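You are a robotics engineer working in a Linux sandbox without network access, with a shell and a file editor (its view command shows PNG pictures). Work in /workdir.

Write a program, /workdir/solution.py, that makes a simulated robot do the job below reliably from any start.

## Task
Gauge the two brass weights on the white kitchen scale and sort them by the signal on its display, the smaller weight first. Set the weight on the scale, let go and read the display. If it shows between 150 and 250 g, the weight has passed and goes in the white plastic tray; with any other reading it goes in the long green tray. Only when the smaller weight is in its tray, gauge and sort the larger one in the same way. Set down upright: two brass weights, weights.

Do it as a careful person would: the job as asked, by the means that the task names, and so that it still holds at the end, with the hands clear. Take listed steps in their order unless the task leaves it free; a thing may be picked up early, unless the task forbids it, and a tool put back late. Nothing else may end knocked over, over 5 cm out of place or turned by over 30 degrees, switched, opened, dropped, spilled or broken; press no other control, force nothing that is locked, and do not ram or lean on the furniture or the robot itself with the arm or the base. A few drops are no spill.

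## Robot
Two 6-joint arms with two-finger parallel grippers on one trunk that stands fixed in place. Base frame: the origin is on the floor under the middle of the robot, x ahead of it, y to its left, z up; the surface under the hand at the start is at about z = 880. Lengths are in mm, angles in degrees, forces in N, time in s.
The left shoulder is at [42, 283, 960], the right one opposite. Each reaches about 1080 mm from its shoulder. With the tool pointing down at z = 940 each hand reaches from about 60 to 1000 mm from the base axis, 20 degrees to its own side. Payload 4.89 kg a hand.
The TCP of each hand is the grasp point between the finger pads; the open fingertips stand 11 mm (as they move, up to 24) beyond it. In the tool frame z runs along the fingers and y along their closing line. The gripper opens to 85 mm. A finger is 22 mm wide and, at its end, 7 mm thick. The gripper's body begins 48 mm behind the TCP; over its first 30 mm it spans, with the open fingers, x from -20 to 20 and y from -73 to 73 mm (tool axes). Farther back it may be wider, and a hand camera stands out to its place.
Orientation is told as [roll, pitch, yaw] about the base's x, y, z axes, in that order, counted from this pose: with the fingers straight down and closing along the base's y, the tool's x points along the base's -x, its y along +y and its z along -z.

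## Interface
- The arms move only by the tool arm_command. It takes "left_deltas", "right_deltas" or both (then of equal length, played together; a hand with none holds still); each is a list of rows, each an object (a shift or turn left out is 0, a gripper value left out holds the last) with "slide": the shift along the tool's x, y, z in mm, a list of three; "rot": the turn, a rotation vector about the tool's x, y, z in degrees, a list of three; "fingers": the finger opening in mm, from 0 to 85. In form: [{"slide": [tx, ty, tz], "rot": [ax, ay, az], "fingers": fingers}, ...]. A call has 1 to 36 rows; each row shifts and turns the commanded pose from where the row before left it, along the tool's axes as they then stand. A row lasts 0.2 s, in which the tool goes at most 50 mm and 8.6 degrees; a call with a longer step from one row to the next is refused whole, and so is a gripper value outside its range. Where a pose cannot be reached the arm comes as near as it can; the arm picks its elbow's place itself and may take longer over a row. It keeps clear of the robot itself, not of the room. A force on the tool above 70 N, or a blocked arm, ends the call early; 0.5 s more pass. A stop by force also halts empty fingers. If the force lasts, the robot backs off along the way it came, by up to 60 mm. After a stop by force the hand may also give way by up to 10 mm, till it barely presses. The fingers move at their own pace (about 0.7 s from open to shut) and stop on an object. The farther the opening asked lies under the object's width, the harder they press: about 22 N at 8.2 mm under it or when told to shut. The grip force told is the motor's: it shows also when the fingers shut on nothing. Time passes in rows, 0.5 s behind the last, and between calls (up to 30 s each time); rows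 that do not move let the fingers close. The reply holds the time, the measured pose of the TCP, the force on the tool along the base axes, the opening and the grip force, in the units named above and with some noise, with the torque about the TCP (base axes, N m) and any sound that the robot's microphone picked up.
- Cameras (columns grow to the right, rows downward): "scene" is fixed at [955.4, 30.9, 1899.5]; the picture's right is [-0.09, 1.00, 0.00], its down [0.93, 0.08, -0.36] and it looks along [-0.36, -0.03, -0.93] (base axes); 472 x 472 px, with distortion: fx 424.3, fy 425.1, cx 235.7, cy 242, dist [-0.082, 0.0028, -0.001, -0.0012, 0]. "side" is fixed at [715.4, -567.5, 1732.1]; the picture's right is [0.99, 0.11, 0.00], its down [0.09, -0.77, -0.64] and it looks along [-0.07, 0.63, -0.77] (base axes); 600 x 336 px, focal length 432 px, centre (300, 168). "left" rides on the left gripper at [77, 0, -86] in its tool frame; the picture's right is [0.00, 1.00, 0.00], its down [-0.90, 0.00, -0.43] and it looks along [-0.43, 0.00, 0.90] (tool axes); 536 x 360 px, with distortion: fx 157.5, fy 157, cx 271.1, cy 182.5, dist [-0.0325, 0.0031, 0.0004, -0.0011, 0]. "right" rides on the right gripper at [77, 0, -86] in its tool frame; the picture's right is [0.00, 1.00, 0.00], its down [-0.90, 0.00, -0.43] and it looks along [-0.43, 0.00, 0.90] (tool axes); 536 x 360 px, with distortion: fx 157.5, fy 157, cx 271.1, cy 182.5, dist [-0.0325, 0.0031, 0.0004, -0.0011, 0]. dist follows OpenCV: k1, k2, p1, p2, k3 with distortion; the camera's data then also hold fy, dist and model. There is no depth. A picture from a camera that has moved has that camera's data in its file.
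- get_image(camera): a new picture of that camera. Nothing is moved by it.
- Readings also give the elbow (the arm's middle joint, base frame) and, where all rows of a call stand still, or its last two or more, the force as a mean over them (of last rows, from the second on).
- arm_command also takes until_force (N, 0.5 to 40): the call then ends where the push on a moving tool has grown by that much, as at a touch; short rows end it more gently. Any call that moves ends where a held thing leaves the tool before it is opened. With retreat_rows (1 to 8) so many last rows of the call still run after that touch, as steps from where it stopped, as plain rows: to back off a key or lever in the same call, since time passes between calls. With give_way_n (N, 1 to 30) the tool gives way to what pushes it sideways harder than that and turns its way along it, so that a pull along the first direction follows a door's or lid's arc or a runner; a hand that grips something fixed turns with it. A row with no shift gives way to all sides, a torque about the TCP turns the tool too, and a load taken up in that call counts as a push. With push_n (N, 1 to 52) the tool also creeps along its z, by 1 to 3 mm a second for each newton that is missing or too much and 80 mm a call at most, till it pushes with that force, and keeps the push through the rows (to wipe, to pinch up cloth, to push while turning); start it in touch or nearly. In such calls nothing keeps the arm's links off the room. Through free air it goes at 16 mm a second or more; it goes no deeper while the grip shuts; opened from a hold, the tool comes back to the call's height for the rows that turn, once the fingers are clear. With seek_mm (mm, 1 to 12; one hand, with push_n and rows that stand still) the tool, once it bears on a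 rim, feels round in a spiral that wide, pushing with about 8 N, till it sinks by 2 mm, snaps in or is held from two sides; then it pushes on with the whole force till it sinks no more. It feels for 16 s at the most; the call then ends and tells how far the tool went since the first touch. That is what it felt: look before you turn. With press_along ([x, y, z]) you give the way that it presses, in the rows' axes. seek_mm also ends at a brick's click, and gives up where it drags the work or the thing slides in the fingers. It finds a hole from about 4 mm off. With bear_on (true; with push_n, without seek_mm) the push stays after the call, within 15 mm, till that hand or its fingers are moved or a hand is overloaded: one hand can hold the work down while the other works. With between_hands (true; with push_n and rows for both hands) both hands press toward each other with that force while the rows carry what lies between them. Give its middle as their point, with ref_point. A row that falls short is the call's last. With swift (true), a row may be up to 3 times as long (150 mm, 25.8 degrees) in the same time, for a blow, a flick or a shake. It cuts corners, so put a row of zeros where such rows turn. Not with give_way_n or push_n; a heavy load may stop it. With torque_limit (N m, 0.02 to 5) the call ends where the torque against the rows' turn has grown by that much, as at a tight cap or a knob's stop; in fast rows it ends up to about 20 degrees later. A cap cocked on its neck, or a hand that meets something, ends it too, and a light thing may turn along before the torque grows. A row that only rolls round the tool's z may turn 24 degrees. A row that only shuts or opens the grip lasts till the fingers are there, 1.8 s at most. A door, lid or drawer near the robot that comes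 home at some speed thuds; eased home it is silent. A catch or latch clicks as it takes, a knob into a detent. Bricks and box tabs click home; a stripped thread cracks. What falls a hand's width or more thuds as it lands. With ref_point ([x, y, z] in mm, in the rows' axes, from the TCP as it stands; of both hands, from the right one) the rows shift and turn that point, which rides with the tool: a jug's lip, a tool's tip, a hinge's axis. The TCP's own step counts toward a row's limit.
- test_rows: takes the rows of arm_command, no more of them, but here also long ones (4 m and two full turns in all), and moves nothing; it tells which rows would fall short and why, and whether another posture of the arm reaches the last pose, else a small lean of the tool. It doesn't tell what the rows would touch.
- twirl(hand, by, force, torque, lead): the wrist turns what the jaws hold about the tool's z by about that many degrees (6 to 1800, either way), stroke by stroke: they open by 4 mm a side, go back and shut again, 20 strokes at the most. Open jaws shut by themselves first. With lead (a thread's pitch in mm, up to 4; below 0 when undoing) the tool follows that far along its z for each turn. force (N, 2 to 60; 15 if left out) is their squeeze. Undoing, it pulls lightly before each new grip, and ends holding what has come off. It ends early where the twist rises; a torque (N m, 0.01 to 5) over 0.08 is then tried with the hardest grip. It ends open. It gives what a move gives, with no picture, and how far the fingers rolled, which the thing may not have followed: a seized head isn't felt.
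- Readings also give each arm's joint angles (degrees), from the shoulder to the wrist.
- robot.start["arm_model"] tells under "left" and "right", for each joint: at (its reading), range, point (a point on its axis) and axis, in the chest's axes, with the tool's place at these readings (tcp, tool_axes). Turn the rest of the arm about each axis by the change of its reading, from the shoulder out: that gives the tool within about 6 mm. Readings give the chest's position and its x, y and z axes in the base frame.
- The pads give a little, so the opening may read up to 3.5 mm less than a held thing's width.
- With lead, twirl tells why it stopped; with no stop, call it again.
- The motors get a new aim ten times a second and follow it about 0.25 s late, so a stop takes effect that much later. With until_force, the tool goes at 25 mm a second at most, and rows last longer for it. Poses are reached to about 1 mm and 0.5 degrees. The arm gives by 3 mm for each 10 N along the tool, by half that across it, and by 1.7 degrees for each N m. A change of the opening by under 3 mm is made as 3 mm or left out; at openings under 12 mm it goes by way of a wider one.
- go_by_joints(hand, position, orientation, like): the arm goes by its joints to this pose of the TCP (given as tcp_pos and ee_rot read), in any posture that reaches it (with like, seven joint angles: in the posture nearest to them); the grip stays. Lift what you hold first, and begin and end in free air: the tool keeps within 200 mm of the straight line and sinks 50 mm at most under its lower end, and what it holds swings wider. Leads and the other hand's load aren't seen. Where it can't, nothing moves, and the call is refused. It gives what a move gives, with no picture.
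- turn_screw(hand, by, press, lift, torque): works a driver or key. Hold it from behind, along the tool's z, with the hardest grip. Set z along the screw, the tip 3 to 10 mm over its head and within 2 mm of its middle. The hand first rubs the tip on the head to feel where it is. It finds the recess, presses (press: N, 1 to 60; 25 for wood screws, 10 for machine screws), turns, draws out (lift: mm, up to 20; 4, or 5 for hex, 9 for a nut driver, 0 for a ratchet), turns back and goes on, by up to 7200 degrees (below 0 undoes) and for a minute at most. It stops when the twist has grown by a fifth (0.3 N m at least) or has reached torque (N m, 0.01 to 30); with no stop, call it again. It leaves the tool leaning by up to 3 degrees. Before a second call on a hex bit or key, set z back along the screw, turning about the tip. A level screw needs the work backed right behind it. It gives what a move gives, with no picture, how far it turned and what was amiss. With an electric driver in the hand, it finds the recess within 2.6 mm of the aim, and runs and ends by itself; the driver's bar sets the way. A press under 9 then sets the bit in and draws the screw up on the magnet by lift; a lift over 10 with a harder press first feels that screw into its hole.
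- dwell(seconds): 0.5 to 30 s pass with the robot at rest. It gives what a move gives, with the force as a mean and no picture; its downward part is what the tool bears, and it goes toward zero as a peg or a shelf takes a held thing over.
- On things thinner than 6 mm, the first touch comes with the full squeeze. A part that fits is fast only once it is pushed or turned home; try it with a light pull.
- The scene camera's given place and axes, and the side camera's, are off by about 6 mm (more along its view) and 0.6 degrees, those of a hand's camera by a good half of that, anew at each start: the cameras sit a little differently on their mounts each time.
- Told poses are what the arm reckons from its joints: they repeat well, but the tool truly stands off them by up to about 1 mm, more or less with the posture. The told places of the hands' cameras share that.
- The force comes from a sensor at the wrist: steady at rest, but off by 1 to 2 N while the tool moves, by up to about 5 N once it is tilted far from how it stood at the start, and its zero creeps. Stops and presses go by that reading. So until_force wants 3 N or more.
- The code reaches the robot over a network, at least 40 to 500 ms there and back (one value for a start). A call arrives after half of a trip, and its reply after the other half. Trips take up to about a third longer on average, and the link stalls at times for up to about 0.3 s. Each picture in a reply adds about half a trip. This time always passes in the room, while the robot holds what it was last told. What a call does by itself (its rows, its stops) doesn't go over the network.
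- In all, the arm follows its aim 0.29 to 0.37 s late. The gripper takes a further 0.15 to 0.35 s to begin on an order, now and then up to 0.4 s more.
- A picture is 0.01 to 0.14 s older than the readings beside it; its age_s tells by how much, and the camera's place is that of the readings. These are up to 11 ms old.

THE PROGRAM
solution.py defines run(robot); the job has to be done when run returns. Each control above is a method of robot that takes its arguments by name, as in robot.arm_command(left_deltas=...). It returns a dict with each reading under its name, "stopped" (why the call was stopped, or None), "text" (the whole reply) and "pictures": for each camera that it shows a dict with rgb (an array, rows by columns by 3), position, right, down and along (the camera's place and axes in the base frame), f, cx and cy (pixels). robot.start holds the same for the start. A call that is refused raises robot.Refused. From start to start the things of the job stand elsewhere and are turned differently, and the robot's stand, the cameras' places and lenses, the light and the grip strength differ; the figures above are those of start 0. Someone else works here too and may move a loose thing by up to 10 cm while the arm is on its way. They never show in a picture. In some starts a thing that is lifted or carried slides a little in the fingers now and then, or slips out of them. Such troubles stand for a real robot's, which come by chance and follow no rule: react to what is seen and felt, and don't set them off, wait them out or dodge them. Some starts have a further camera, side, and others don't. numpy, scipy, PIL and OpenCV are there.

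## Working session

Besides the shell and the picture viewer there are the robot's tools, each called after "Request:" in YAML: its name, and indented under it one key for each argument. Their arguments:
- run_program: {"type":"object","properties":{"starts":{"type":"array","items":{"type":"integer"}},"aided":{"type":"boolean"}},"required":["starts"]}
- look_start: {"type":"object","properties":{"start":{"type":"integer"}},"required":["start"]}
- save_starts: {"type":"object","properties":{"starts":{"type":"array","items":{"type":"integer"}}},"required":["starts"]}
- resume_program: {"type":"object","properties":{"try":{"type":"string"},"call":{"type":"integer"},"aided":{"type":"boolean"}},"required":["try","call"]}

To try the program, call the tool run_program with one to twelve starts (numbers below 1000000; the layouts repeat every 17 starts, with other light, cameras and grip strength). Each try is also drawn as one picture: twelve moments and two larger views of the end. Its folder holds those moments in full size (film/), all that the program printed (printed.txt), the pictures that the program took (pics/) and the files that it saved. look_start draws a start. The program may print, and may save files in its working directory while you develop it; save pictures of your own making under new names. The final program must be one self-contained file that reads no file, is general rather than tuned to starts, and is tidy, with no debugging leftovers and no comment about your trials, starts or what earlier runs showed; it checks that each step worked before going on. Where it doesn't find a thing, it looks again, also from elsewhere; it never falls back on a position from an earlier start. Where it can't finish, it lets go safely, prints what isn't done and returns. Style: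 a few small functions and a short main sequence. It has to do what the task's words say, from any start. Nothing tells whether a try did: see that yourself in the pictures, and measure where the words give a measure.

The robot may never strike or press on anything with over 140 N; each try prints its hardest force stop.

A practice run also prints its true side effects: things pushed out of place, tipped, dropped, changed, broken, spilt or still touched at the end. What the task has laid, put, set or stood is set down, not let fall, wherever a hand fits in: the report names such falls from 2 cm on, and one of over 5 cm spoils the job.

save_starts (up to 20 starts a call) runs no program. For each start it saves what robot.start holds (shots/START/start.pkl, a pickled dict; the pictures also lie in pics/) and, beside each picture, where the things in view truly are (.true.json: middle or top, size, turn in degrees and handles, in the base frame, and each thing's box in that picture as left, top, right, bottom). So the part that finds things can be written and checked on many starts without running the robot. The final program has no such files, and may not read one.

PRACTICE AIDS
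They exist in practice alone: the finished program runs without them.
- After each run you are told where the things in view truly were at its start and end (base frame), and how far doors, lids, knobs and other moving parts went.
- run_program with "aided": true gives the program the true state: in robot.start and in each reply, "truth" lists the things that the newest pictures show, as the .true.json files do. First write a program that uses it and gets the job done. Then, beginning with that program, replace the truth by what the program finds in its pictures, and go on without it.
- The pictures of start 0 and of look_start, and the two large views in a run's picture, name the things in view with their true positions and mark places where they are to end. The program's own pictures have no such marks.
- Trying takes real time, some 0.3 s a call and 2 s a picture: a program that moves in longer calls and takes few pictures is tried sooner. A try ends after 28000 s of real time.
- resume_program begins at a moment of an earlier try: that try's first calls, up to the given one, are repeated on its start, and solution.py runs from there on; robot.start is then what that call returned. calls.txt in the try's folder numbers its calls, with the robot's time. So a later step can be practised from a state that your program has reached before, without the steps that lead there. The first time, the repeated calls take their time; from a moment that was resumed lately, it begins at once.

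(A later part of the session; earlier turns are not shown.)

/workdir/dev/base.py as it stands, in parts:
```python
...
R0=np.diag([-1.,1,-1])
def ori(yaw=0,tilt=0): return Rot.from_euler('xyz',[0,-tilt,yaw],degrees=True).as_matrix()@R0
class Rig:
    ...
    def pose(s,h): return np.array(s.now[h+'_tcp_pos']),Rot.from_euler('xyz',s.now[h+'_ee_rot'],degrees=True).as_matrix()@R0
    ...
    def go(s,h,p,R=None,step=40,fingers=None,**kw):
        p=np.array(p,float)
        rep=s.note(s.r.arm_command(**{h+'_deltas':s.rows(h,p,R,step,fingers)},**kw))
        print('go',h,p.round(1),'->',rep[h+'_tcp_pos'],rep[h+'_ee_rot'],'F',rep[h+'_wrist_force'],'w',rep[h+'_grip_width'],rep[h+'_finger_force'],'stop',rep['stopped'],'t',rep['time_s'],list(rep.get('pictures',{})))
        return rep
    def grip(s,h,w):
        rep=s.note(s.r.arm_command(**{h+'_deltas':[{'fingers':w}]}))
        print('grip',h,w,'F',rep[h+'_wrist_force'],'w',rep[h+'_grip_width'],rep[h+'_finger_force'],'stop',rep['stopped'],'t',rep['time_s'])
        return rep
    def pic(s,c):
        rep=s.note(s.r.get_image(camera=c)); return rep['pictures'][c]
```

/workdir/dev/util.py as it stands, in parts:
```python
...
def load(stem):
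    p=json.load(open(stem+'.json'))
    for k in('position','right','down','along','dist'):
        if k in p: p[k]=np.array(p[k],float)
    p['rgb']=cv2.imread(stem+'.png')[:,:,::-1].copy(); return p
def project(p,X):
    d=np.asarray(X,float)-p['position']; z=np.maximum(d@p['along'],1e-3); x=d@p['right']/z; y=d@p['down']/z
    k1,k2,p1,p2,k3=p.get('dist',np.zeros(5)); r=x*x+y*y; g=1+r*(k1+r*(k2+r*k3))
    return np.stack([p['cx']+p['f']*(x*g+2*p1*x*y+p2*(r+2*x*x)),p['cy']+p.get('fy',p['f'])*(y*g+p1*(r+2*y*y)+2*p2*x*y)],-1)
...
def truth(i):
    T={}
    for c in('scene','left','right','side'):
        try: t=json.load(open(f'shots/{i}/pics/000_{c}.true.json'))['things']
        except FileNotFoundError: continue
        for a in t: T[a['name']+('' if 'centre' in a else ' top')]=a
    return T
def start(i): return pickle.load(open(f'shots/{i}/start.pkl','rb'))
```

```bash
cd /workdir; sed -e 's/: the force on the tool changed.*got//' runs/006_start2/printed.txt | cut -c1-260 | grep -A22 'go left \[573. -86. 946' | head -3;  grep -n 'stop [a-z]' runs/006_start2/printed.txt | grep -v 'force on the tool changed' | cut -c1-400;  sed -e 's/: the force on the tool changed.*got//' runs/006_start2/printed.txt | cut -c1-200 | grep -A32 SLIPPED | grep -v -E '^(left|right)_|MOVED'; python3 - <<'E'
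import pickle,cv2,numpy as np
L=pickle.load(open('/workdir/runs/006_start2/log.pkl','rb'))
ims=[]
for k,e in enumerate(L):
    if e['cam']!='scene' and e['tag'].split()[0] in('over','lifted','placed') : 
        im=e['pic']['rgb'][:,:,::-1].copy(); cv2.putText(im,f"{k} {e['tag']}",(5,16),0,0.5,(0,255,255),1); ims.append(im)
ims=ims[3:12]
cv2.imwrite('/workdir/dev/m1.png',np.vstack([np.hstack(ims[k:k+3]) for k in range(0,9,3)]))
E
```

```text
go left [573. -86. 946.] -> [573.3, -85.8, 945.1] [-0.1, -0.3, -44.7] F [0.3, -0.1, -5.1] w 41.2 35.0 stop None t 53.0 []
  held lift [-1.3 -0.2  1.9] 0 41.2
go left [738.  68. 946.] -> [656.4, -9.6, 949.8] [-0.7, -0.2, -35.7] F [-1.5, -2.8, 0.0] w 25.1 35.3 stop stopped in row 6 (left hand): the held thing left the tool; the commanded pose is now the measured one t 55.1 []
42:go left [738.  68. 946.] -> [656.4, -9.6, 949.8] [-0.7, -0.2, -35.7] F [-1.5, -2.8, 0.0] w 25.1 35.3 stop stopped in row 6 (left hand): the held thing left the tool; the commanded pose is now the measured one t 55.1 []
SLIPPED time_s: 55.1
go left [ 656.4   -9.6 1019.8] -> [655.8, -9.9, 1019.5] [-0.6, -0.4, -35.7] F [-0.3, 0.0, 0.5] w 72.3 0.1 stop None t 59.1 []
  now {'name': 'five hundred gram weight', 'centre': [647.0, -16.0, 911.0], 'size': [42.0, 42.0, 61.0], 'yaw': -146.0, 'tilt': 0, 'foot_top_z': [880.0, 941.0]}
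  now {'name': 'five hundred gram weight', 'centre': [647.0, -16.0, 911.0], 'size': [42.0, 42.0, 61.0], 'yaw': -146.0, 'tilt': 0, 'foot_top_z': [880.0, 941.0]}
go left [ 647.  -16. 1010.] -> [646.9, -15.7, 1010.2] [0.0, 0.0, -36.7] F [0.0, -0.4, 0.4] w 85.1 0.0 stop None t 60.8 []
go left [647.  -16.  968.9] -> [647.1, -16.0, 969.2] [0.0, 0.0, -36.7] F [0.3, -0.3, 0.6] w 72.3 0.0 stop None t 62.6 []
go left [647. -16. 908.] -> [647.3, -15.2, 912.4] [0.7, -0.2, -36.6] F [-0.1, 1.9, 10.1] w 73.6 3.6 stop None t 64.6 []
grip left 0 F [-1.6, -3.9, 23.1] w 41.6 34.1 stop None t 67.0
go left [647. -16. 946.] -> [647.0, -14.8, 931.8] [-0.1, 0.3, -36.6] F [0.3, -1.3, -5.9] w 41.6 34.7 stop None t 68.2 []
  held lift [ 0.  -1.2 -8.8] 1 41.6
go left [740.  76. 946.] -> [739.8, 75.7, 948.0] [0.1, 0.0, -27.0] F [0.6, -0.6, -5.0] w 41.6 34.9 stop None t 70.2 []
  held carry [  0.2  -0.7 -11. ] 0 41.6
go left [752. 101. 946.] -> [752.3, 101.3, 945.8] [-0.1, -0.3, -24.5] F [0.0, -0.3, -4.7] w 41.6 34.7 stop None t 71.5 []
  held carry [  0.7  -1.3 -10.8] 1 41.6
go left [752. 101. 940.] -> [751.4, 100.6, 939.7] [-0.1, -0.2, -24.5] F [-0.4, -0.6, -4.3] w 41.6 34.6 stop None t 72.5 []
  held low [  0.6  -0.6 -10.7] 0 41.6
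```

View /workdir/dev/m1.png

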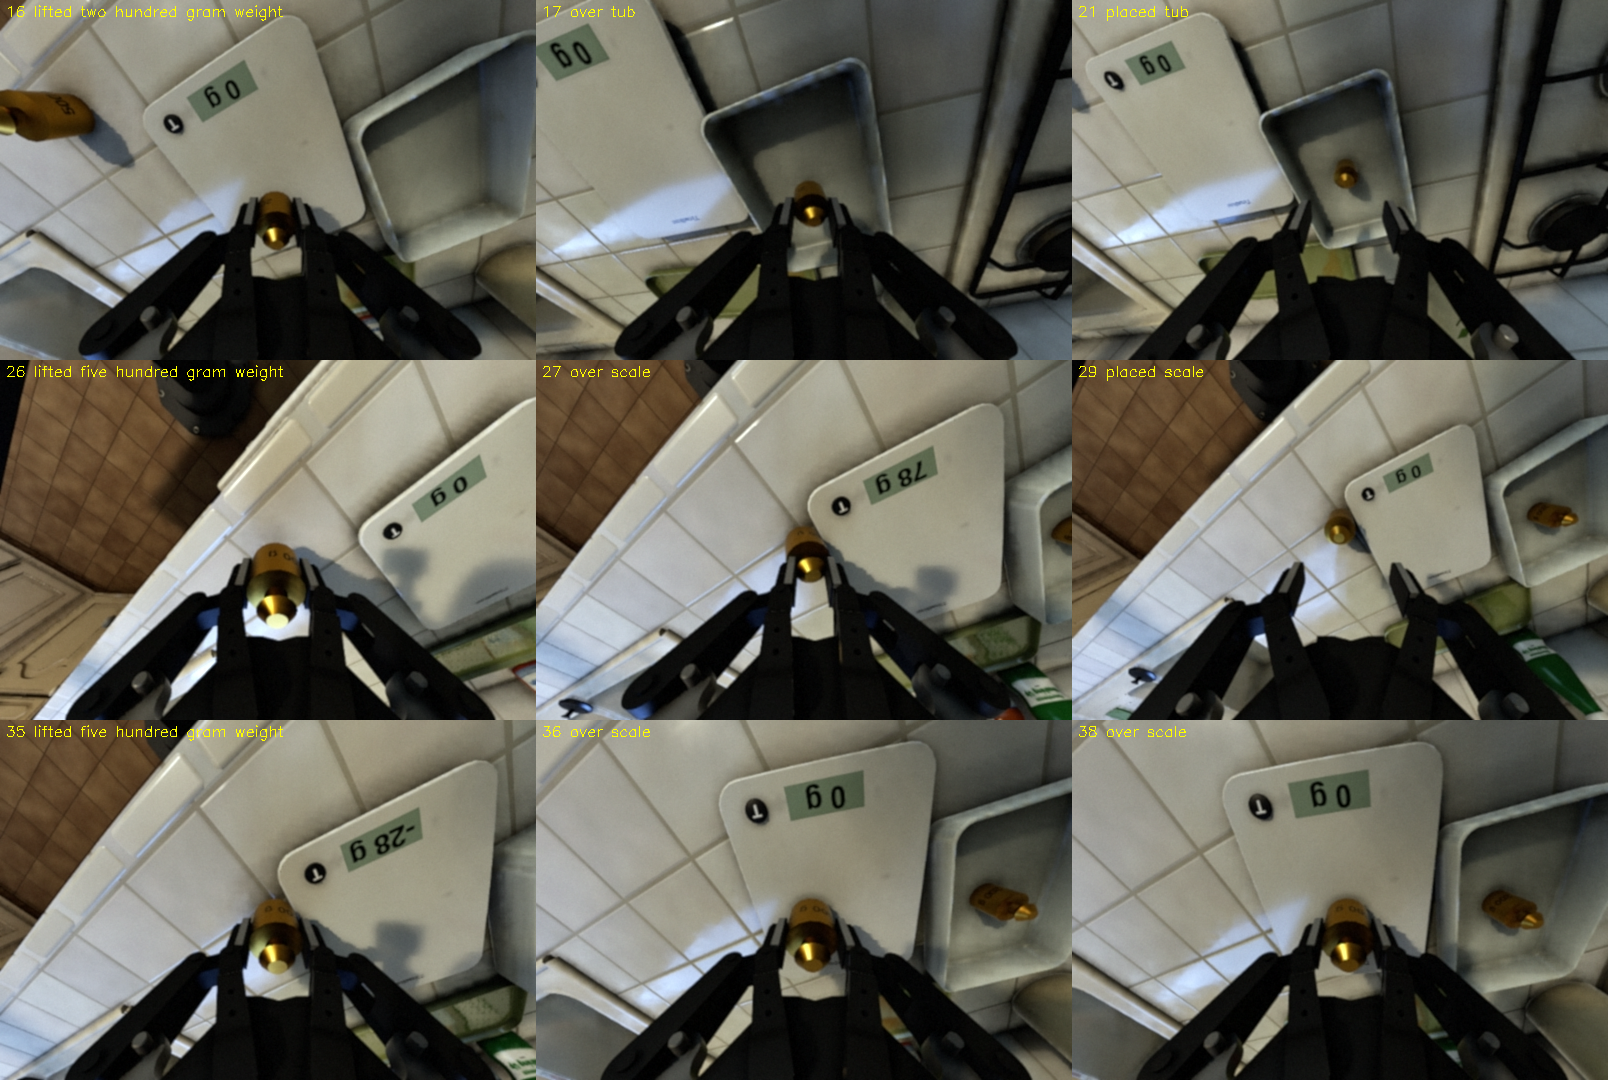

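```bash
cd /workdir; python3 - <<'E'
import sys; sys.path.insert(0,'dev')
from util import *
from base import *
for i in range(0,14):
    s=start(i); o=[]
    for h in('left','right'):
        p=s['pictures'][h]; R=Rot.from_euler('xyz',s[h+'_ee_rot'],degrees=True).as_matrix()@R0
        o.append(((R.T@(p['position']-s[h+'_tcp_pos'])).round(1),(R.T@p['along']).round(3),p['cx'],p['cy']))
    print(i,*o[0],*o[1][:2])
E
cp solution.py dev/collect.py; sed -i "s/^        print('go'/        if rep['stopped'] and 'changed by' not in rep['stopped']: print('go'/; s/^        print('grip'.*//" dev/base.py
cat dev/base.py > solution.py; cat >> solution.py <<'E'
def run(robot):
    g=Rig(robot); T=g.truth
    g.go('left',[380,400,1150],ori())
    h='right'; name='five hundred gram weight'; D=42; zg=28
    A=np.array([*T[name]['centre'][:2],880.]); B=A+[140,-130,0]; A=A+[10,-40,0]
    for k in range(9):
        g.go(h,np.array(T[name]['centre'])+[0,0,110],ori(),fingers=85); g.pic(h)
        if T[name]['tilt']>20: print('LYING',T[name]); break
        c=np.array([*T[name]['centre'][:2],880.])
        g.go(h,c+[0,0,95],ori(),fingers=D+26)
        g.go(h,c+[0,0,zg],None,step=15); g.grip(h,0)
        s=(B,A)[k%2]; out=[]
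        for tag,p,st in(('lift',c+[0,0,zg+80],15),('carry',s+[0,0,zg+80],15),('low',s+[0,0,zg+30],15)):
            rep=g.go(h,p,None,step=st); g.pic(h)
            out.append(f"{tag} {(np.array(T[name]['centre'])-g.pose(h)[0]).round(0)} {T[name]['tilt']} {g.now[h+'_grip_width']}")
            if rep['stopped']: robot.dwell(seconds=1.5); g.pic(h); out.append(str(T[name])); break
        else: g.go(h,s+[0,0,zg-8],None,step=2,until_force=4)
        print(k,g.now['time_s'],*out); g.grip(h,D+26); g.go(h,g.pose(h)[0]+[0,0,70])
    g.go(h,[400,-400,1150],ori())
E
```

```text
0 [ 76.7   0.7 -86.6] [-0.43  -0.001  0.903] 271.1 182.5 [ 76.4  -1.2 -86.1] [-0.431 -0.     0.902]
1 [ 77.6   0.  -86.3] [-0.43  -0.001  0.903] 271.1 182.5 [ 78.2   0.8 -84.9] [-0.43  -0.002  0.903]
2 [ 77.4   0.4 -86.4] [-0.431 -0.002  0.902] 271.1 182.5 [ 75.6   0.3 -86. ] [-0.431 -0.002  0.902]
3 [ 76.9  -0.5 -86.4] [-0.429  0.001  0.903] 271.1 182.5 [ 77.2   0.8 -86.3] [-0.43   0.002  0.903]
4 [ 76.6   0.7 -86.3] [-0.431 -0.     0.902] 271.1 182.5 [ 76.2  -1.1 -86.1] [-0.432 -0.     0.902]
5 [ 76.   -0.1 -86.1] [-0.43  -0.     0.903] 271.1 182.5 [ 78.2  -0.3 -86.2] [-0.43  -0.     0.903]
6 [ 76.1   0.2 -86.4] [-0.43  -0.     0.903] 271.1 182.5 [ 77.3  -1.  -85.9] [-0.43  -0.     0.903]
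7 [ 76.9   0.5 -86.1] [-0.43   0.     0.903] 271.1 182.5 [ 76.1  -0.6 -86. ] [-0.429 -0.     0.903]
8 [ 76.2   0.  -86.4] [-0.429 -0.002  0.903] 271.1 182.5 [ 77.7  -1.  -86.2] [-0.43  -0.001  0.903]
9 [ 76.7   0.8 -86. ] [-0.429 -0.002  0.903] 271.1 182.5 [ 76.1  -0.6 -85.9] [-0.43  -0.     0.903]
10 [ 76.7  -0.2 -86.2] [-0.431  0.001  0.902] 271.1 182.5 [ 77.9   0.1 -86.3] [-0.43   0.     0.903]
11 [ 76.2   0.2 -86.1] [-0.429  0.001  0.903] 271.1 182.5 [ 77.1  -1.1 -86.1] [-0.429  0.     0.903]
12 [ 76.4  -0.7 -86.2] [-0.43  -0.     0.903] 271.1 182.5 [ 77.5   0.6 -86.2] [-0.43   0.001  0.903]
13 [ 76.2  -0.4 -86.2] [-0.431 -0.002  0.902] 271.1 182.5 [ 77.7  -0.9 -86. ] [-0.431 -0.001  0.902]
```

Request:
run_program:
  starts: [2]
  aided: true

```text
start 2: the program ran to its end; ended at 174 s after 124 calls; force stops 0; side effects: none; picture: runs/007_start2/film.png
truly, at the start (base frame, mm): two hundred gram weight middle [578.0, 375.0, 903.0], turned -41.0 degrees; kitchen scale pan top [738.0, 69.0, 898.0], turned -90.0 degrees; tablet tub top [749.0, 243.0, 884.0], turned -2.0 degrees; five hundred gram weight middle [573.0, -86.0, 911.0], turned -161.0 degrees; sponge dish top [986.0, 51.0, 884.0], turned 86.0 degrees; tablet tub middle [749.0, 243.0, 900.0], turned -2.0 degrees; kitchen scale tare button middle [634.0, 14.0, 899.0], slid to -0.0 (shut 0.0, open 2.0); kitchen scale middle [720.0, 69.0, 889.0], turned -90.0 degrees
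truly, at the end (base frame, mm): two hundred gram weight middle [578.0, 375.0, 903.0], turned -41.0 degrees; kitchen scale pan top [738.0, 69.0, 898.0], turned -90.0 degrees; tablet tub top [749.0, 243.0, 884.0], turned -2.0 degrees; five hundred gram weight middle [599.0, -136.0, 911.0], turned -153.0 degrees; sponge dish top [986.0, 51.0, 884.0], turned 86.0 degrees; dishwasher power button middle [476.0, 326.0, 795.0], slid to -0.0 (shut 0.0, open 3.0)
truly, parts that move: kitchen scale tare button slides from 0 (shut) to 2 (open) mm: -0 at the start, -0 to -0 on the way, -0 at the end; dishwasher start button slides from 0 (shut) to 3 (open) mm: -0 at the start, -0 to -0 on the way, -0 at the end; dishwasher power button slides from 0 (shut) to 3 (open) mm: -0 at the start, -0 to -0 on the way, -0 at the end
0 20.4 lift [-0.  0.  2.] 0 41.6 carry [-0. -0.  2.] 0 41.6 low [-1. -1.  2.] 0 41.6
1 40.4 lift [-0. -0.  3.] 0 41.6 carry [-1.  0.  3.] 0 41.6 low [-1.  0.  3.] 0 41.6
2 61.0 lift [-1.  0.  3.] 0 41.6 carry [-1.  0.  3.] 0 41.6 low [-0.  0.  3.] 0 41.6
3 81.8 lift [-0.  0.  2.] 0 41.6 carry [0. 0. 1.] 0 41.2 low [ 0. -0.  1.] 0 41.2
go right [ 584. -126.  988.] -> [583.2, -126.3, 968.0] [0.4, 0.0, 0.0] F [0.0, -0.3, -5.2] w 25.1 35.1 stop stopped in row 5 (right hand): the held thing left the tool; the commanded pose is now the measured one t 92.2 []
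4 92.2 lift [ -0.   0. -38.] 0 25.1 {'name': 'five hundred gram weight', 'centre': [583.0, -126.0, 929.0], 'size': [42.0, 42.0, 61.0], 'yaw': -154.0, 'tilt': 0, 'foot_top_z': [899.0, 960.0]}
5 113.3 lift [0. 0. 3.] 0 41.2 carry [-0.  0.  3.] 0 41.2 low [-0. -1.  3.] 0 41.2
6 132.9 lift [0. 0. 3.] 0 41.2 carry [ 0. -0.  3.] 0 41.2 low [-1.  0.  3.] 0 41.2
7 153.4 lift [1. 0. 3.] 0 41.2 carry [0. 0. 2.] 0 41.2 low [ 1.  0. -1.] 0 41.2
go right [ 713. -216.  988.] -> [628.1, -156.6, 987.5] [0.2, 0.5, 0.0] F [0.5, -0.2, -0.6] w 30.7 0.1 stop stopped in row 4 (right hand): the held thing left the tool; the commanded pose is now the measured one t 165.8 []
8 165.8 lift [-1.  0.  4.] 0 41.2 carry [-29.  21. -76.] 0 30.7 {'name': 'five hundred gram weight', 'centre': [599.0, -136.0, 911.0], 'size': [42.0, 42.0, 61.0], 'yaw': -153.0, 'tilt': 0, 'foot_top_z': [880.0, 941.0]}
```

```bash
cd /workdir; cat >> dev/util.py <<'E'
import glob
def logs(pattern='runs/006_start*'):
    for d in sorted(glob.glob(pattern)):
        try: L=pickle.load(open(d+'/log.pkl','rb'))
        except FileNotFoundError: continue
        for k,e in enumerate(L): e['id']=f"{d.split('/')[-1]}:{k}"; yield e
def shots(cams=('scene',),ids=None):
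    for i in ids or sorted(int(p.split('/')[1]) for p in glob.glob('shots/*')):
        s=start(i);T=truth(i)
        for c in cams:
            if c in s['pictures']: yield dict(id=f'{i}:{c}',cam=c,pic=s['pictures'][c],truth=T,tag='start',now=s)
def sheet(ims,cols,path):
    H=max(i.shape[0] for i in ims);W=max(i.shape[1] for i in ims)
    o=np.zeros(((len(ims)+cols-1)//cols*H,cols*W,3),np.uint8)
    for k,im in enumerate(ims):
        r,c=divmod(k,cols);o[r*H:r*H+im.shape[0],c*W:c*W+im.shape[1]]=im if im.ndim==3 else im[...,None]
    cv2.imwrite(path,o[:,:,::-1])
def label(im,t):
    im=np.ascontiguousarray(im).copy(); cv2.putText(im,str(t),(3,12),0,0.4,(255,255,0),1); return im
E
python3 - <<'E'
import sys; sys.path.insert(0,'dev')
from util import *
import itertools
col={'brass':(255,160,0),'tray':(0,200,0),'disp':(0,255,255),'counter':(255,255,255),'floor':(255,0,0)}
plots=[]
for name,src in(('scene',shots()),('hand',itertools.chain(shots(('right',)),(e for e in logs() if e['tag'].startswith('hover1'))))):
    plot=np.zeros((600,600,3),np.uint8)
    for e in src:
        p=e['pic'];T=e['truth']; im=cv2.GaussianBlur(p['rgb'].astype(np.float32),(0,0),0.8)+4
        ch=np.dstack([np.log(im[...,0]/im[...,1]),np.log(im[...,1]/im[...,2])])
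        g=im.sum(2); m=g>np.percentile(g,65); wb=np.median(ch[m],0); ch-=wb
        rng=np.random.default_rng(0)
        def put(k,X):
            uv=project(p,X).round().astype(int); ok=(uv[:,0]>=0)&(uv[:,0]<im.shape[1])&(uv[:,1]>=0)&(uv[:,1]<im.shape[0]); uv=uv[ok]
            uv=uv[g[uv[:,1],uv[:,0]]>60]
            for a,b in ch[uv[:,1],uv[:,0]]: cv2.circle(plot,(int(200+a*300),int(500-b*220)),0,col[k],-1)
        t=T['sponge dish top'];put('tray',np.array(t['top'])+rng.uniform(-45,45,(40,3))*[1,1,0])
        put('counter',np.array([750,0,880])+rng.uniform(-1,1,(30,3))*[60,400,0])
        put('floor',np.array([300,0,880])+rng.uniform(-1,1,(15,3))*[40,400,0])
        b=np.array(T['kitchen scale tare button']['centre']);put('disp',b+[0,55,0]+rng.uniform(-1,1,(10,3))*[8,25,0])
        w=np.array(T['five hundred gram weight']['centre']);put('brass',w+rng.uniform(-1,1,(30,3))*[8,8,15])
    for a in np.arange(-.5,1.3,.25): cv2.putText(plot,f'{a:.2f}',(int(200+a*300)-12,595),0,0.35,(255,255,255),1); plot[::6,int(200+a*300)]=120
    for b in np.arange(-.25,2.3,.25): cv2.putText(plot,f'{b:.2f}',(0,int(500-b*220)),0,0.35,(255,255,255),1); plot[int(500-b*220),::6]=120
    plots.append(label(plot,name))
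sheet(plots,2,'dev/m1.png')
E
```

```text
<stdin>:14: RuntimeWarning: invalid value encountered in cast
```

View /workdir/dev/m1.png

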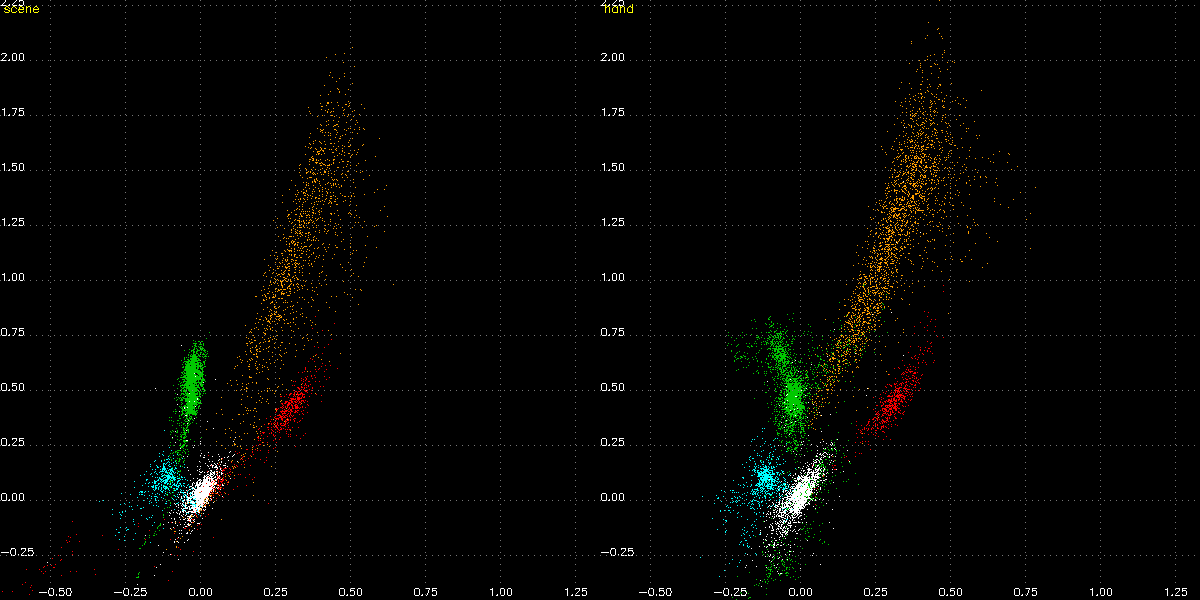

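```bash
cd /workdir; cat > dev/see.py <<'E'
from collections import namedtuple

import cv2
import numpy as np
from scipy.spatial.transform import Rotation

COUNTER = 880.0
UP = np.array([0.0, 0.0, 1.0])

Box = namedtuple("Box", "name length width height floor")
SCALE = Box("kitchen scale", 220, 170, 18, 18)
WHITE = Box("white tray", 200, 140, 40, 4)
GREEN = Box("green tray", 300, 150, 14, 4)
PAN_X, PANEL_X, BUTTON_Y = 18, -86, -55
PANEL = (24, 61)

Weight = namedtuple("Weight", "name width height")
SMALL = Weight("smaller weight", 31, 45)
LARGE = Weight("larger weight", 42, 61)
# Outline of a weight's body and knob: (radius / width, level / height).
PROFILE = (((0.5, 0), (0.5, 0.64), (0.19, 0.71)), ((0.19, 0.79), (0.3, 0.885), (0.145, 1)))

Place = namedtuple("Place", "at yaw score")
Stance = namedtuple("Stance", "middle axis score")


def turn(yaw):
    return Rotation.from_euler("z", yaw, degrees=True).as_matrix()


def ramp(value, low, high):
    return np.clip((value - low) / (high - low), 0, 1)


def outside(x, y, length, width, corner=0):
    """Signed distance to the outline of a centred rectangle with round corners."""
    dx, dy = np.abs(x) - length / 2 + corner, np.abs(y) - width / 2 + corner
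    return np.hypot(np.maximum(dx, 0), np.maximum(dy, 0)) + np.minimum(np.maximum(dx, dy), 0) - corner


class View:
    """A picture with its camera model and its white-balanced colour maps."""

    def __init__(self, picture):
        self.eye = np.array(picture["position"], float)
        self.axes = np.array([picture[k] for k in ("right", "down", "along")], float)
        self.focal = np.array([picture["f"], picture.get("fy", picture["f"])])
        self.centre = np.array([picture["cx"], picture["cy"]])
        self.dist = np.array(picture.get("dist", np.zeros(5)), float)
        self.grey = picture["rgb"].astype(np.float32).mean(2)
        log = np.log(cv2.GaussianBlur(picture["rgb"].astype(np.float32), (0, 0), 0.7) + 4)
        self.light = log.mean(2)
        bright = self.light >= np.percentile(self.light, 65)
        log -= np.median((log - self.light[..., None])[bright], 0)
        red = log[..., 0] - log[..., 1]
        green = log[..., 1] - log[..., 2] - 1.5 * red
        self.lit = ramp(self.light - np.median(self.light[bright]), -2.0, -1.6)
        self.green = ramp(green, 0.08, 0.28) * ramp(red, 0.12, 0.04)
        self.brass = ramp(green, 0.2, 0.45) * ramp(red, 0.04, 0.14) * ramp(np.exp(log[..., 0]), 18, 30)

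    def project(self, points):
        local = (points - self.eye) @ self.axes.T
        flat = np.clip(local[..., :2] / np.maximum(local[..., 2:], 1), -2.5, 2.5)
        x, y = flat[..., 0], flat[..., 1]
        k1, k2, p1, p2, k3 = self.dist
        r = x * x + y * y
        gain = 1 + r * (k1 + r * (k2 + r * k3))
        bent = [x * gain + 2 * p1 * x * y + p2 * (r + 2 * x * x), y * gain + 2 * p2 * x * y + p1 * (r + 2 * y * y)]
        return np.stack(bent, -1) * self.focal + self.centre

    def back_project(self, pixel, z):
        flat = cv2.undistortPoints(((pixel - self.centre) / self.focal).reshape(1, 1, 2), np.eye(3), self.dist)
        ray = np.append(flat.ravel(), 1) @ self.axes
        return self.eye + ray * (z - self.eye[2]) / ray[2]

    def sample(self, layer, points, border=cv2.BORDER_CONSTANT):
        pixels = self.project(points).astype(np.float32)
        return cv2.remap(layer.astype(np.float32), pixels, None, cv2.INTER_LINEAR, borderMode=border)


def grid(centre, half_x, half_y, step):
    x, y = (np.arange(-(half // step), half // step + 1) * step for half in (half_x, half_y))
    return np.stack(np.broadcast_arrays(x[:, None], y[None, :], 0.0), -1) + centre


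def box_pattern(box, x, y, step):
    """What a box looks like from above, as weights on the edge map and on the green map."""
    def filled(distance):
        return ramp(distance, step / 2, -step / 2)

    def edge(distance):
        return filled(distance) * step / np.sum(np.abs(distance) < step / 2) / step

    def mean(low, distance, high):
        band = filled(distance - high) - filled(distance - low)
        return band / band.sum()

    rim = outside(x, y, box.length, box.width, 16)
    if box is WHITE:
        return edge(rim + 5) - 0.25 * edge(rim - 3), -mean(-99, rim, -8)
    if box is GREEN:
        return 0.2 * edge(rim + 5), 0.8 * (mean(-25, rim, 0) - mean(0, rim, 25))
    panel = outside(x - PANEL_X, y, *PANEL)
    button = np.hypot(x - PANEL_X, y - BUTTON_Y) - 9
    return (0.2 * edge(panel) + 0.25 * edge(button) - 0.35 * edge(rim),
            0.4 * (mean(-99, panel, 0) - mean(2, panel, 18)) - 0.4 * mean(-99, rim, -8))


def match_box(view, box, centre, reach, step):
    """Best place of a box within reach of centre, by matching its pattern in a view from above."""
    size = np.hypot(box.length, box.width) / 2 + 25
    points = grid([*centre[:2], COUNTER + box.height], reach[0] + size, reach[1] + size, step)
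    seen = cv2.erode(view.sample(view.lit, points), np.ones((3, 3)))
    slope = np.array(np.gradient(cv2.GaussianBlur(view.sample(view.light, points, cv2.BORDER_REPLICATE), (0, 0), 0.7), step))
    slope *= seen / np.sqrt((slope ** 2).sum(0) + 0.012 ** 2)
    layers = np.gradient(slope[0], axis=0) + np.gradient(slope[1], axis=1), view.sample(view.green, points) * seen
    patch = grid(np.zeros(3), size, size, step)
    best = Place(None, 0, -1)
    for yaw in np.arange(0, 360 if box is SCALE else 180, 3.0):
        local = patch @ turn(yaw)
        pattern = box_pattern(box, local[..., 0], local[..., 1], step)
        score = sum(cv2.matchTemplate(np.float32(a), np.float32(b), cv2.TM_CCORR) for a, b in zip(layers, pattern))
        if score.max() > best.score:
            row, column = np.array(np.unravel_index(score.argmax(), score.shape)) + len(patch) // 2
            best = Place(points[row, column] - box.height * UP, yaw, float(score.max()))
    return best
E
cat > dev/t_box.py <<'E'
import sys,time; sys.path.insert(0,'dev')
from util import *
from see import *
def tr(T,box):
    if box is SCALE:
        t=T['kitchen scale pan top']; yaw=t['yaw']+90; return np.array(t['top'][:2])-turn(yaw)[:2,0]*18,yaw
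    t=T['tablet tub top' if box is WHITE else 'sponge dish top']; return np.array(t['top'][:2]),t['yaw']
def err(b,T,box):
    c,yaw=tr(T,box); m=360 if box is SCALE else 180
    return np.linalg.norm(b.at[:2]-c),abs((b.yaw-yaw+m/2)%m-m/2)
if __name__=='__main__':
    t0=time.time(); res={b.name:[] for b in(SCALE,WHITE,GREEN)}
    for e in shots():
        v=View(e['pic'])
        for box in(SCALE,WHITE,GREEN):
            b=match_box(v,box,[760,0],(330,520),3); d,a=err(b,e['truth'],box); res[box.name].append((b.score,d,a))
            if d>27 or a>7: print(e['id'],box.name,round(b.score,2),d.round(),a,b.at)
    for k,r in res.items():
        r=np.array(r); print(k,'score',np.percentile(r[:,0],[0,5,25,50,100]).round(2),'d',np.percentile(r[:,1],[50,90,100]).round(),'a',np.percentile(r[:,2],[50,90,100]))
    print(time.time()-t0)
E
python3 dev/t_box.py
```

```text
11:scene white tray 0.57 109.0 10.0 [724. 300. 880.]
19:scene white tray 0.62 120.0 2.0 [742. 363. 880.]
25:scene white tray 0.55 263.0 39.0 [448. 273. 880.]
27:scene white tray 0.53 388.0 35.0 [ 550. -216.  880.]
39:scene white tray 0.56 177.0 82.0 [814. 315. 880.]
40:scene white tray 0.5 227.0 72.0 [808. 303. 880.]
53:scene white tray 0.63 137.0 2.0 [727. 378. 880.]
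53:scene green tray 0.62 39.0 1.0 [970.  87. 880.]
55:scene white tray 0.57 345.0 76.0 [871. 306. 880.]
72:scene white tray 0.53 607.0 14.0 [ 490. -462.  880.]
72:scene green tray 0.62 30.0 0.0 [ 874. -153.  880.]
74:scene white tray 0.5 703.0 18.0 [1078. -246.  880.]
kitchen scale score [0.44 0.93 0.96 1.   1.08] d [ 9. 17. 25.] a [0. 0. 0.]
white tray score [0.5  0.53 0.66 0.77 1.  ] d [ 12. 127. 703.] a [ 1.   5.2 82. ]
green tray score [0.54 0.62 0.68 0.72 0.83] d [11. 21. 39.] a [0. 1. 3.]
60.993119955062866
```

```bash
cd /workdir; cat > dev/t1.py <<'E'
import sys; sys.path.insert(0,'dev')
from util import *
from see import *
from t_box import tr
ims=[]
for e in shots(ids=[11,25,40,53,72,74]):
    v=View(e['pic']); pts=grid([760,0,920],380,560,3)
    im=np.dstack([v.sample(e['pic']['rgb'][...,c],pts) for c in range(3)]).astype(np.uint8)
    slope=np.array(np.gradient(cv2.GaussianBlur(v.sample(v.light,pts),(0,0),0.7),3)); slope/=np.sqrt((slope**2).sum(0)+0.012**2)
    fl=np.gradient(slope[0],axis=0)+np.gradient(slope[1],axis=1)
    ims+=[label(im,e['id']),np.clip(128-fl*100,0,255).astype(np.uint8),(np.dstack([v.sample(v.brass,pts),v.sample(v.green,pts),1-v.sample(v.lit,pts)])*255).astype(np.uint8)]
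sheet(ims[:12],3,'dev/m1.png')
E
python3 dev/t1.py
```

```text
(no output)
```

View /workdir/dev/m1.png

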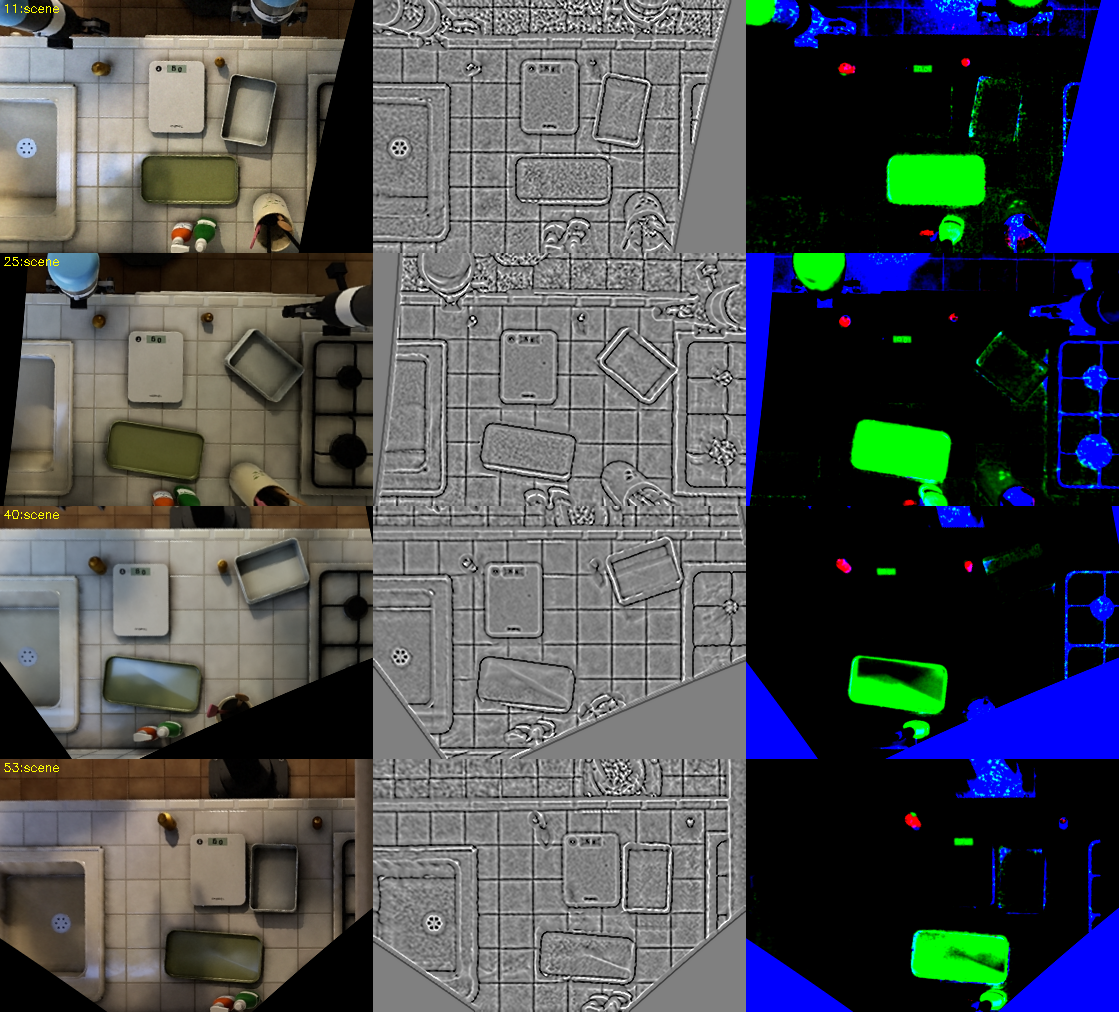

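```bash
cd /workdir; cat > dev/t2.py <<'E'
import sys,itertools; sys.path.insert(0,'dev')
from util import *
from see import *
from t_box import tr
for name,src in(('scene',lambda:shots()),('hand',lambda:(e for e in logs() if e['cam']!='scene' and e['tag'].split()[0] in('over','placed')))):
  for box,tag in((WHITE,'tub'),(GREEN,'tray'),(SCALE,'scale')):
    P=[]
    for e in src():
        if name=='hand' and tag not in e['tag']: continue
        v=View(e['pic']); c,yaw=tr(e['truth'],box)
        pts=grid([*c,880+box.height],220,220,1.5)
        slope=np.array(np.gradient(cv2.GaussianBlur(v.sample(v.light,pts,cv2.BORDER_REPLICATE),(0,0),1.2),1.5)); slope/=np.sqrt((slope**2).sum(0)+0.012**2)
        seen=v.sample(np.where((np.arange(v.light.shape[0])[:,None]<195)|(name=='scene'),1,0*v.light),pts)
        slope*=seen
        loc=grid(np.zeros(3),190,190,1.5)@turn(yaw); d=outside(loc[...,0],loc[...,1],box.length,box.width,16); n=np.array(np.gradient(d,1.5))
        band=(np.abs(d+(5 if box is WHITE else 0))<1.5)*(-1 if box is SCALE else 1)
        sc=sum(cv2.matchTemplate(np.float32(slope[k]),np.float32(n[k]*band),cv2.TM_CCORR) for k in(0,1))
        if name=='hand': m=np.full(sc.shape,-1e9); m[14:-14,14:-14]=0; sc=sc+m
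        r,cc=np.unravel_index(sc.argmax(),sc.shape); N=len(d)
        o=(slope[:,r:r+N,cc:cc+N]*n).sum(0); s=seen[r:r+N,cc:cc+N]
        P.append([o[np.abs(d-k)<.75].sum()/max(1,s[np.abs(d-k)<.75].sum()) for k in np.arange(-15,13,1.5)])
    print(name,box.name,len(P)); print('  d ',np.arange(-15,13,1.5)); print('  50',np.percentile(P,50,0).round(2).tolist())
E
python3 dev/t2.py
```

```text
scene white tray 77
  d  [-15.  -13.5 -12.  -10.5  -9.   -7.5  -6.   -4.5  -3.   -1.5   0.    1.5
   3.    4.5   6.    7.5   9.   10.5  12. ]
  50 [-0.36, -0.12, 0.1, 0.46, 0.69, 0.87, 0.91, 0.89, 0.65, 0.07, -0.47, -0.69, -0.68, -0.55, -0.41, -0.16, 0.2, 0.41, 0.54]
scene green tray 77
  d  [-15.  -13.5 -12.  -10.5  -9.   -7.5  -6.   -4.5  -3.   -1.5   0.    1.5
   3.    4.5   6.    7.5   9.   10.5  12. ]
  50 [-0.09, -0.14, -0.17, -0.41, -0.52, -0.41, -0.25, -0.08, 0.31, 0.78, 0.88, 0.87, 0.8, 0.55, 0.37, 0.34, 0.34, 0.33, 0.36]
scene kitchen scale 77
  d  [-15.  -13.5 -12.  -10.5  -9.   -7.5  -6.   -4.5  -3.   -1.5   0.    1.5
   3.    4.5   6.    7.5   9.   10.5  12. ]
  50 [0.19, 0.2, 0.19, 0.17, 0.1, -0.14, -0.49, -0.78, -0.93, -0.96, -0.96, -0.93, -0.72, -0.2, 0.34, 0.68, 0.77, 0.77, 0.77]
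hand white tray 16
  d  [-15.  -13.5 -12.  -10.5  -9.   -7.5  -6.   -4.5  -3.   -1.5   0.    1.5
   3.    4.5   6.    7.5   9.   10.5  12. ]
  50 [-0.09, 0.01, 0.15, 0.44, 0.81, 0.95, 0.94, 0.96, 0.71, -0.16, -0.35, -0.14, -0.01, 0.21, 0.35, 0.36, 0.33, 0.3, 0.31]
hand green tray 16
  d  [-15.  -13.5 -12.  -10.5  -9.   -7.5  -6.   -4.5  -3.   -1.5   0.    1.5
   3.    4.5   6.    7.5   9.   10.5  12. ]
  50 [-0.62, -0.61, -0.49, -0.28, -0.28, -0.34, -0.22, -0.06, 0.55, 0.89, 0.92, 0.87, 0.61, 0.31, 0.21, 0.54, 0.55, 0.54, 0.44]
hand kitchen scale 35
  d  [-15.  -13.5 -12.  -10.5  -9.   -7.5  -6.   -4.5  -3.   -1.5   0.    1.5
   3.    4.5   6.    7.5   9.   10.5  12. ]
  50 [0.28, 0.32, 0.33, 0.33, 0.31, 0.23, 0.02, -0.26, -0.53, -0.79, -0.88, -0.61, -0.27, 0.22, 0.52, 0.62, 0.62, 0.59, 0.55]
```

```bash
cd /workdir; python3 - <<'E'
import re
s=open('dev/see.py').read()
s=s.replace("def __init__(self, picture):","def __init__(self, picture, on_hand=False):")
s=s.replace("""        self.lit = ramp(self.light - np.median(self.light[bright]), -2.0, -1.6)
""","")
s=s.replace("""ramp(np.exp(log[..., 0]), 18, 30)
""","""ramp(shade + red, -2.6, -2.1)
        self.clear = np.ones_like(red)
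        if on_hand:
            hidden = (shade < -1.5) | (self.brass > 0.5)
            hidden[:int(self.centre[1]) - 5] = False
            self.clear[cv2.dilate(np.uint8(hidden), np.ones((7, 7))) > 0] = 0
""")
s=s.replace("""        self.green = ramp""","""        shade = log[..., 1] - np.median(self.light[bright])
        self.green = ramp""")
s=s.replace("view.sample(view.lit, points)","view.sample(view.clear, points)")
s=s.replace("edge(rim + 5) - 0.25 * edge(rim - 3), -mean(-99, rim, -8)","0.85 * edge(rim + 6) - 0.35 * edge(rim - 2), -mean(-99, rim, -8)")
s=s.replace("0.2 * edge(rim + 5), 0.8 * (mean(-25, rim, 0) - mean(0, rim, 25))","0.4 * edge(rim), 0.7 * (mean(-20, rim, 0) - mean(2, rim, 20))")
s=s.replace("0.35 * edge(rim),","0.35 * edge(rim + 1),")
s=s.replace("        return filled(distance) * step / np.sum(np.abs(distance) < step / 2) / step","        return filled(distance) / np.hypot(*np.gradient(filled(distance))).sum()")
s=s.replace("centre, reach, step):","centre, reach, step, avoid=None):").replace("        if score.max() > best.score:","""        if avoid is not None:
            k = len(patch) // 2; score[np.linalg.norm(points[k:-k, k:-k, :2] - avoid, axis=2) < 45] = -1
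        if score.max() > best.score:""")
open('dev/see.py','w').write(s)
E
cat > dev/t_box2.py <<'E'
import sys,time; sys.path.insert(0,'dev')
from t_box import *
from multiprocessing import Pool
cv2.setNumThreads(1)
mode=sys.argv[1]
def one(e):
    out=[]; v=View(e['pic'],e['cam'] in('left','right'))
    for box,tag in((SCALE,'scale'),(WHITE,'tub'),(GREEN,'tray')):
        c,_=tr(e['truth'],box)
        if mode=='scene': args=([760,0],(330,520),3)
        elif tag in e['tag']: args=(c+[20,-15],(130,130),2.5)
        else: continue
        b=match_box(v,box,*args); f=match_box(v,box,*args,avoid=c); d,a=err(b,e['truth'],box)
        out.append((box.name,e['id']+' '+e['tag'],b.score,f.score,d,a,f.at[:2]-c))
    return out
src=list(shots())+[e for e in logs() if e['tag']=='survey'] if mode=='scene' else [e for e in logs(sys.argv[2] if len(sys.argv)>2 else 'runs/006*') if e['cam']!='scene' and e['tag'].split()[0] in('over','low','placed')]
with Pool(2) as p: R=sum(p.map(one,src),[])
for box in(SCALE,WHITE,GREEN):
    r=[x for x in R if x[0]==box.name]; A=np.array([x[2:6] for x in r])
    print(box.name,len(A),'score',np.percentile(A[:,0],[0,5,25,50,100]).round(2),'false',np.percentile(A[:,1],[50,95,100]).round(2),'d',np.percentile(A[:,2],[50,90,100]).round(),'a',np.percentile(A[:,3],[50,90,100]))
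    for x in sorted(r,key=lambda x:x[2]-x[3])[:7]: print('   ',x[1],np.round(x[2:6],2),x[6].round())
E
python3 dev/t_box2.py scene; python3 dev/t_box2.py hand
```

```text
kitchen scale 85 score [0.46 0.91 0.95 0.99 1.08] false [0.5  0.56 0.58] d [ 9. 17. 25.] a [0. 0. 0.]
    4:scene start [0.46 0.45 5.66 0.  ] [452. 181.]
    56:scene start [ 0.92  0.55 20.59  0.  ] [470. 105.]
    61:scene start [ 0.84  0.48 12.17  0.  ] [-172. -180.]
    5:scene start [ 0.9   0.53 10.44  0.  ] [473. 129.]
    006_start5:0 survey [ 0.91  0.53 10.44  0.  ] [473. 129.]
    7:scene start [0.92 0.52 5.   0.  ] [ 51. 697.]
    006_start7:0 survey [0.93 0.52 5.   0.  ] [ 51. 697.]
white tray 85 score [0.42 0.51 0.69 0.78 0.97] false [0.49 0.55 0.6 ] d [ 10.  19. 607.] a [ 1.  2. 85.]
    39:scene start [  0.53   0.53 174.47  85.  ] [158.  74.]
    72:scene start [4.2000e-01 4.2000e-01 6.0716e+02 1.4000e+01] [ -79. -602.]
    74:scene start [  0.45   0.45 129.1   72.  ] [129.   5.]
    55:scene start [ 0.52  0.5  10.05  1.  ] [302. 169.]
    40:scene start [ 0.51  0.47 15.03  0.  ] [120.  50.]
    11:scene start [0.57 0.52 9.43 1.  ] [-287. -371.]
    23:scene start [0.48 0.43 9.85 0.  ] [123.  50.]
green tray 85 score [0.57 0.71 0.79 0.83 0.98] false [0.46 0.52 0.56] d [11. 19. 29.] a [0. 1. 2.]
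    74:scene start [ 0.57  0.38 14.04  1.  ] [ 64. -11.]
    23:scene start [0.61 0.37 5.39 1.  ] [79. 64.]
    36:scene start [ 0.69  0.44 10.    1.  ] [ -4. -45.]
    53:scene start [ 0.81  0.53 28.79  2.  ] [-7. 45.]
    44:scene start [ 0.69  0.39 22.09  0.  ] [-14. -50.]
    72:scene start [ 0.77  0.46 25.3   0.  ] [ 8. 45.]
    006_start8:0 survey [ 0.76  0.45 17.26  1.  ] [95. 69.]
kitchen scale 51 score [0.71 0.72 0.82 0.9  1.02] false [0.35 0.42 0.44] d [ 6. 10. 11.] a [0. 1. 3.]
    006_start2:40 low scale [ 0.72  0.36 10.61  1.  ] [-22. -40.]
    006_start2:36 over scale [0.72 0.36 7.91 2.  ] [-22. -40.]
    006_start2:8 low scale [0.71 0.35 7.91 3.  ] [ -8. -45.]
    006_start2:38 over scale [ 0.73  0.37 10.61  1.  ] [-22. -40.]
    006_start2:10 placed scale [0.76 0.38 7.07 0.  ] [ 85. -88.]
    006_start2:6 over scale [0.75 0.34 7.5  3.  ] [ -8. -45.]
    006_start2:42 placed scale [0.79 0.38 5.59 2.  ] [-22. -40.]
white tray 24 score [0.25 0.36 0.4  0.43 0.57] false [0.33 0.4  0.43] d [ 6.  8. 10.] a [1. 2. 2.]
    006_start2:21 placed tub [ 0.42  0.4  10.31  2.  ] [30. 98.]
    006_start3:19 low tub [0.25 0.23 5.59 1.  ] [102.  98.]
    006_start5:21 low tub [0.36 0.31 7.5  1.  ] [ 8. 48.]
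    006_start3:17 over tub [0.38 0.33 5.   1.  ] [-25.  78.]
    006_start2:19 low tub [0.38 0.32 5.59 2.  ] [45. 80.]
    006_start2:17 over tub [0.46 0.37 5.59 2.  ] [ 2. 90.]
    006_start6:21 low tub [0.36 0.26 5.59 0.  ] [-48. -40.]
green tray 24 score [0.37 0.42 0.45 0.52 0.76] false [0.32 0.46 0.47] d [ 8. 11. 13.] a [1.  2.7 3. ]
    006_start2:51 low tray [0.37 0.34 7.91 2.  ] [ 5. 55.]
    006_start2:49 over tray [0.48 0.38 5.59 2.  ] [ 5. 48.]
    006_start5:40 over tray [0.43 0.33 9.01 2.  ] [-70.  22.]
    006_start3:40 low tray [0.43 0.32 7.5  3.  ] [75. 70.]
    006_start5:42 low tray [0.41 0.29 9.01 2.  ] [-90.  30.]
    006_start3:38 over tray [0.46 0.31 5.   3.  ] [65. 72.]
    006_start8:40 low tray [0.45 0.3  3.54 1.  ] [ 50. -82.]
```

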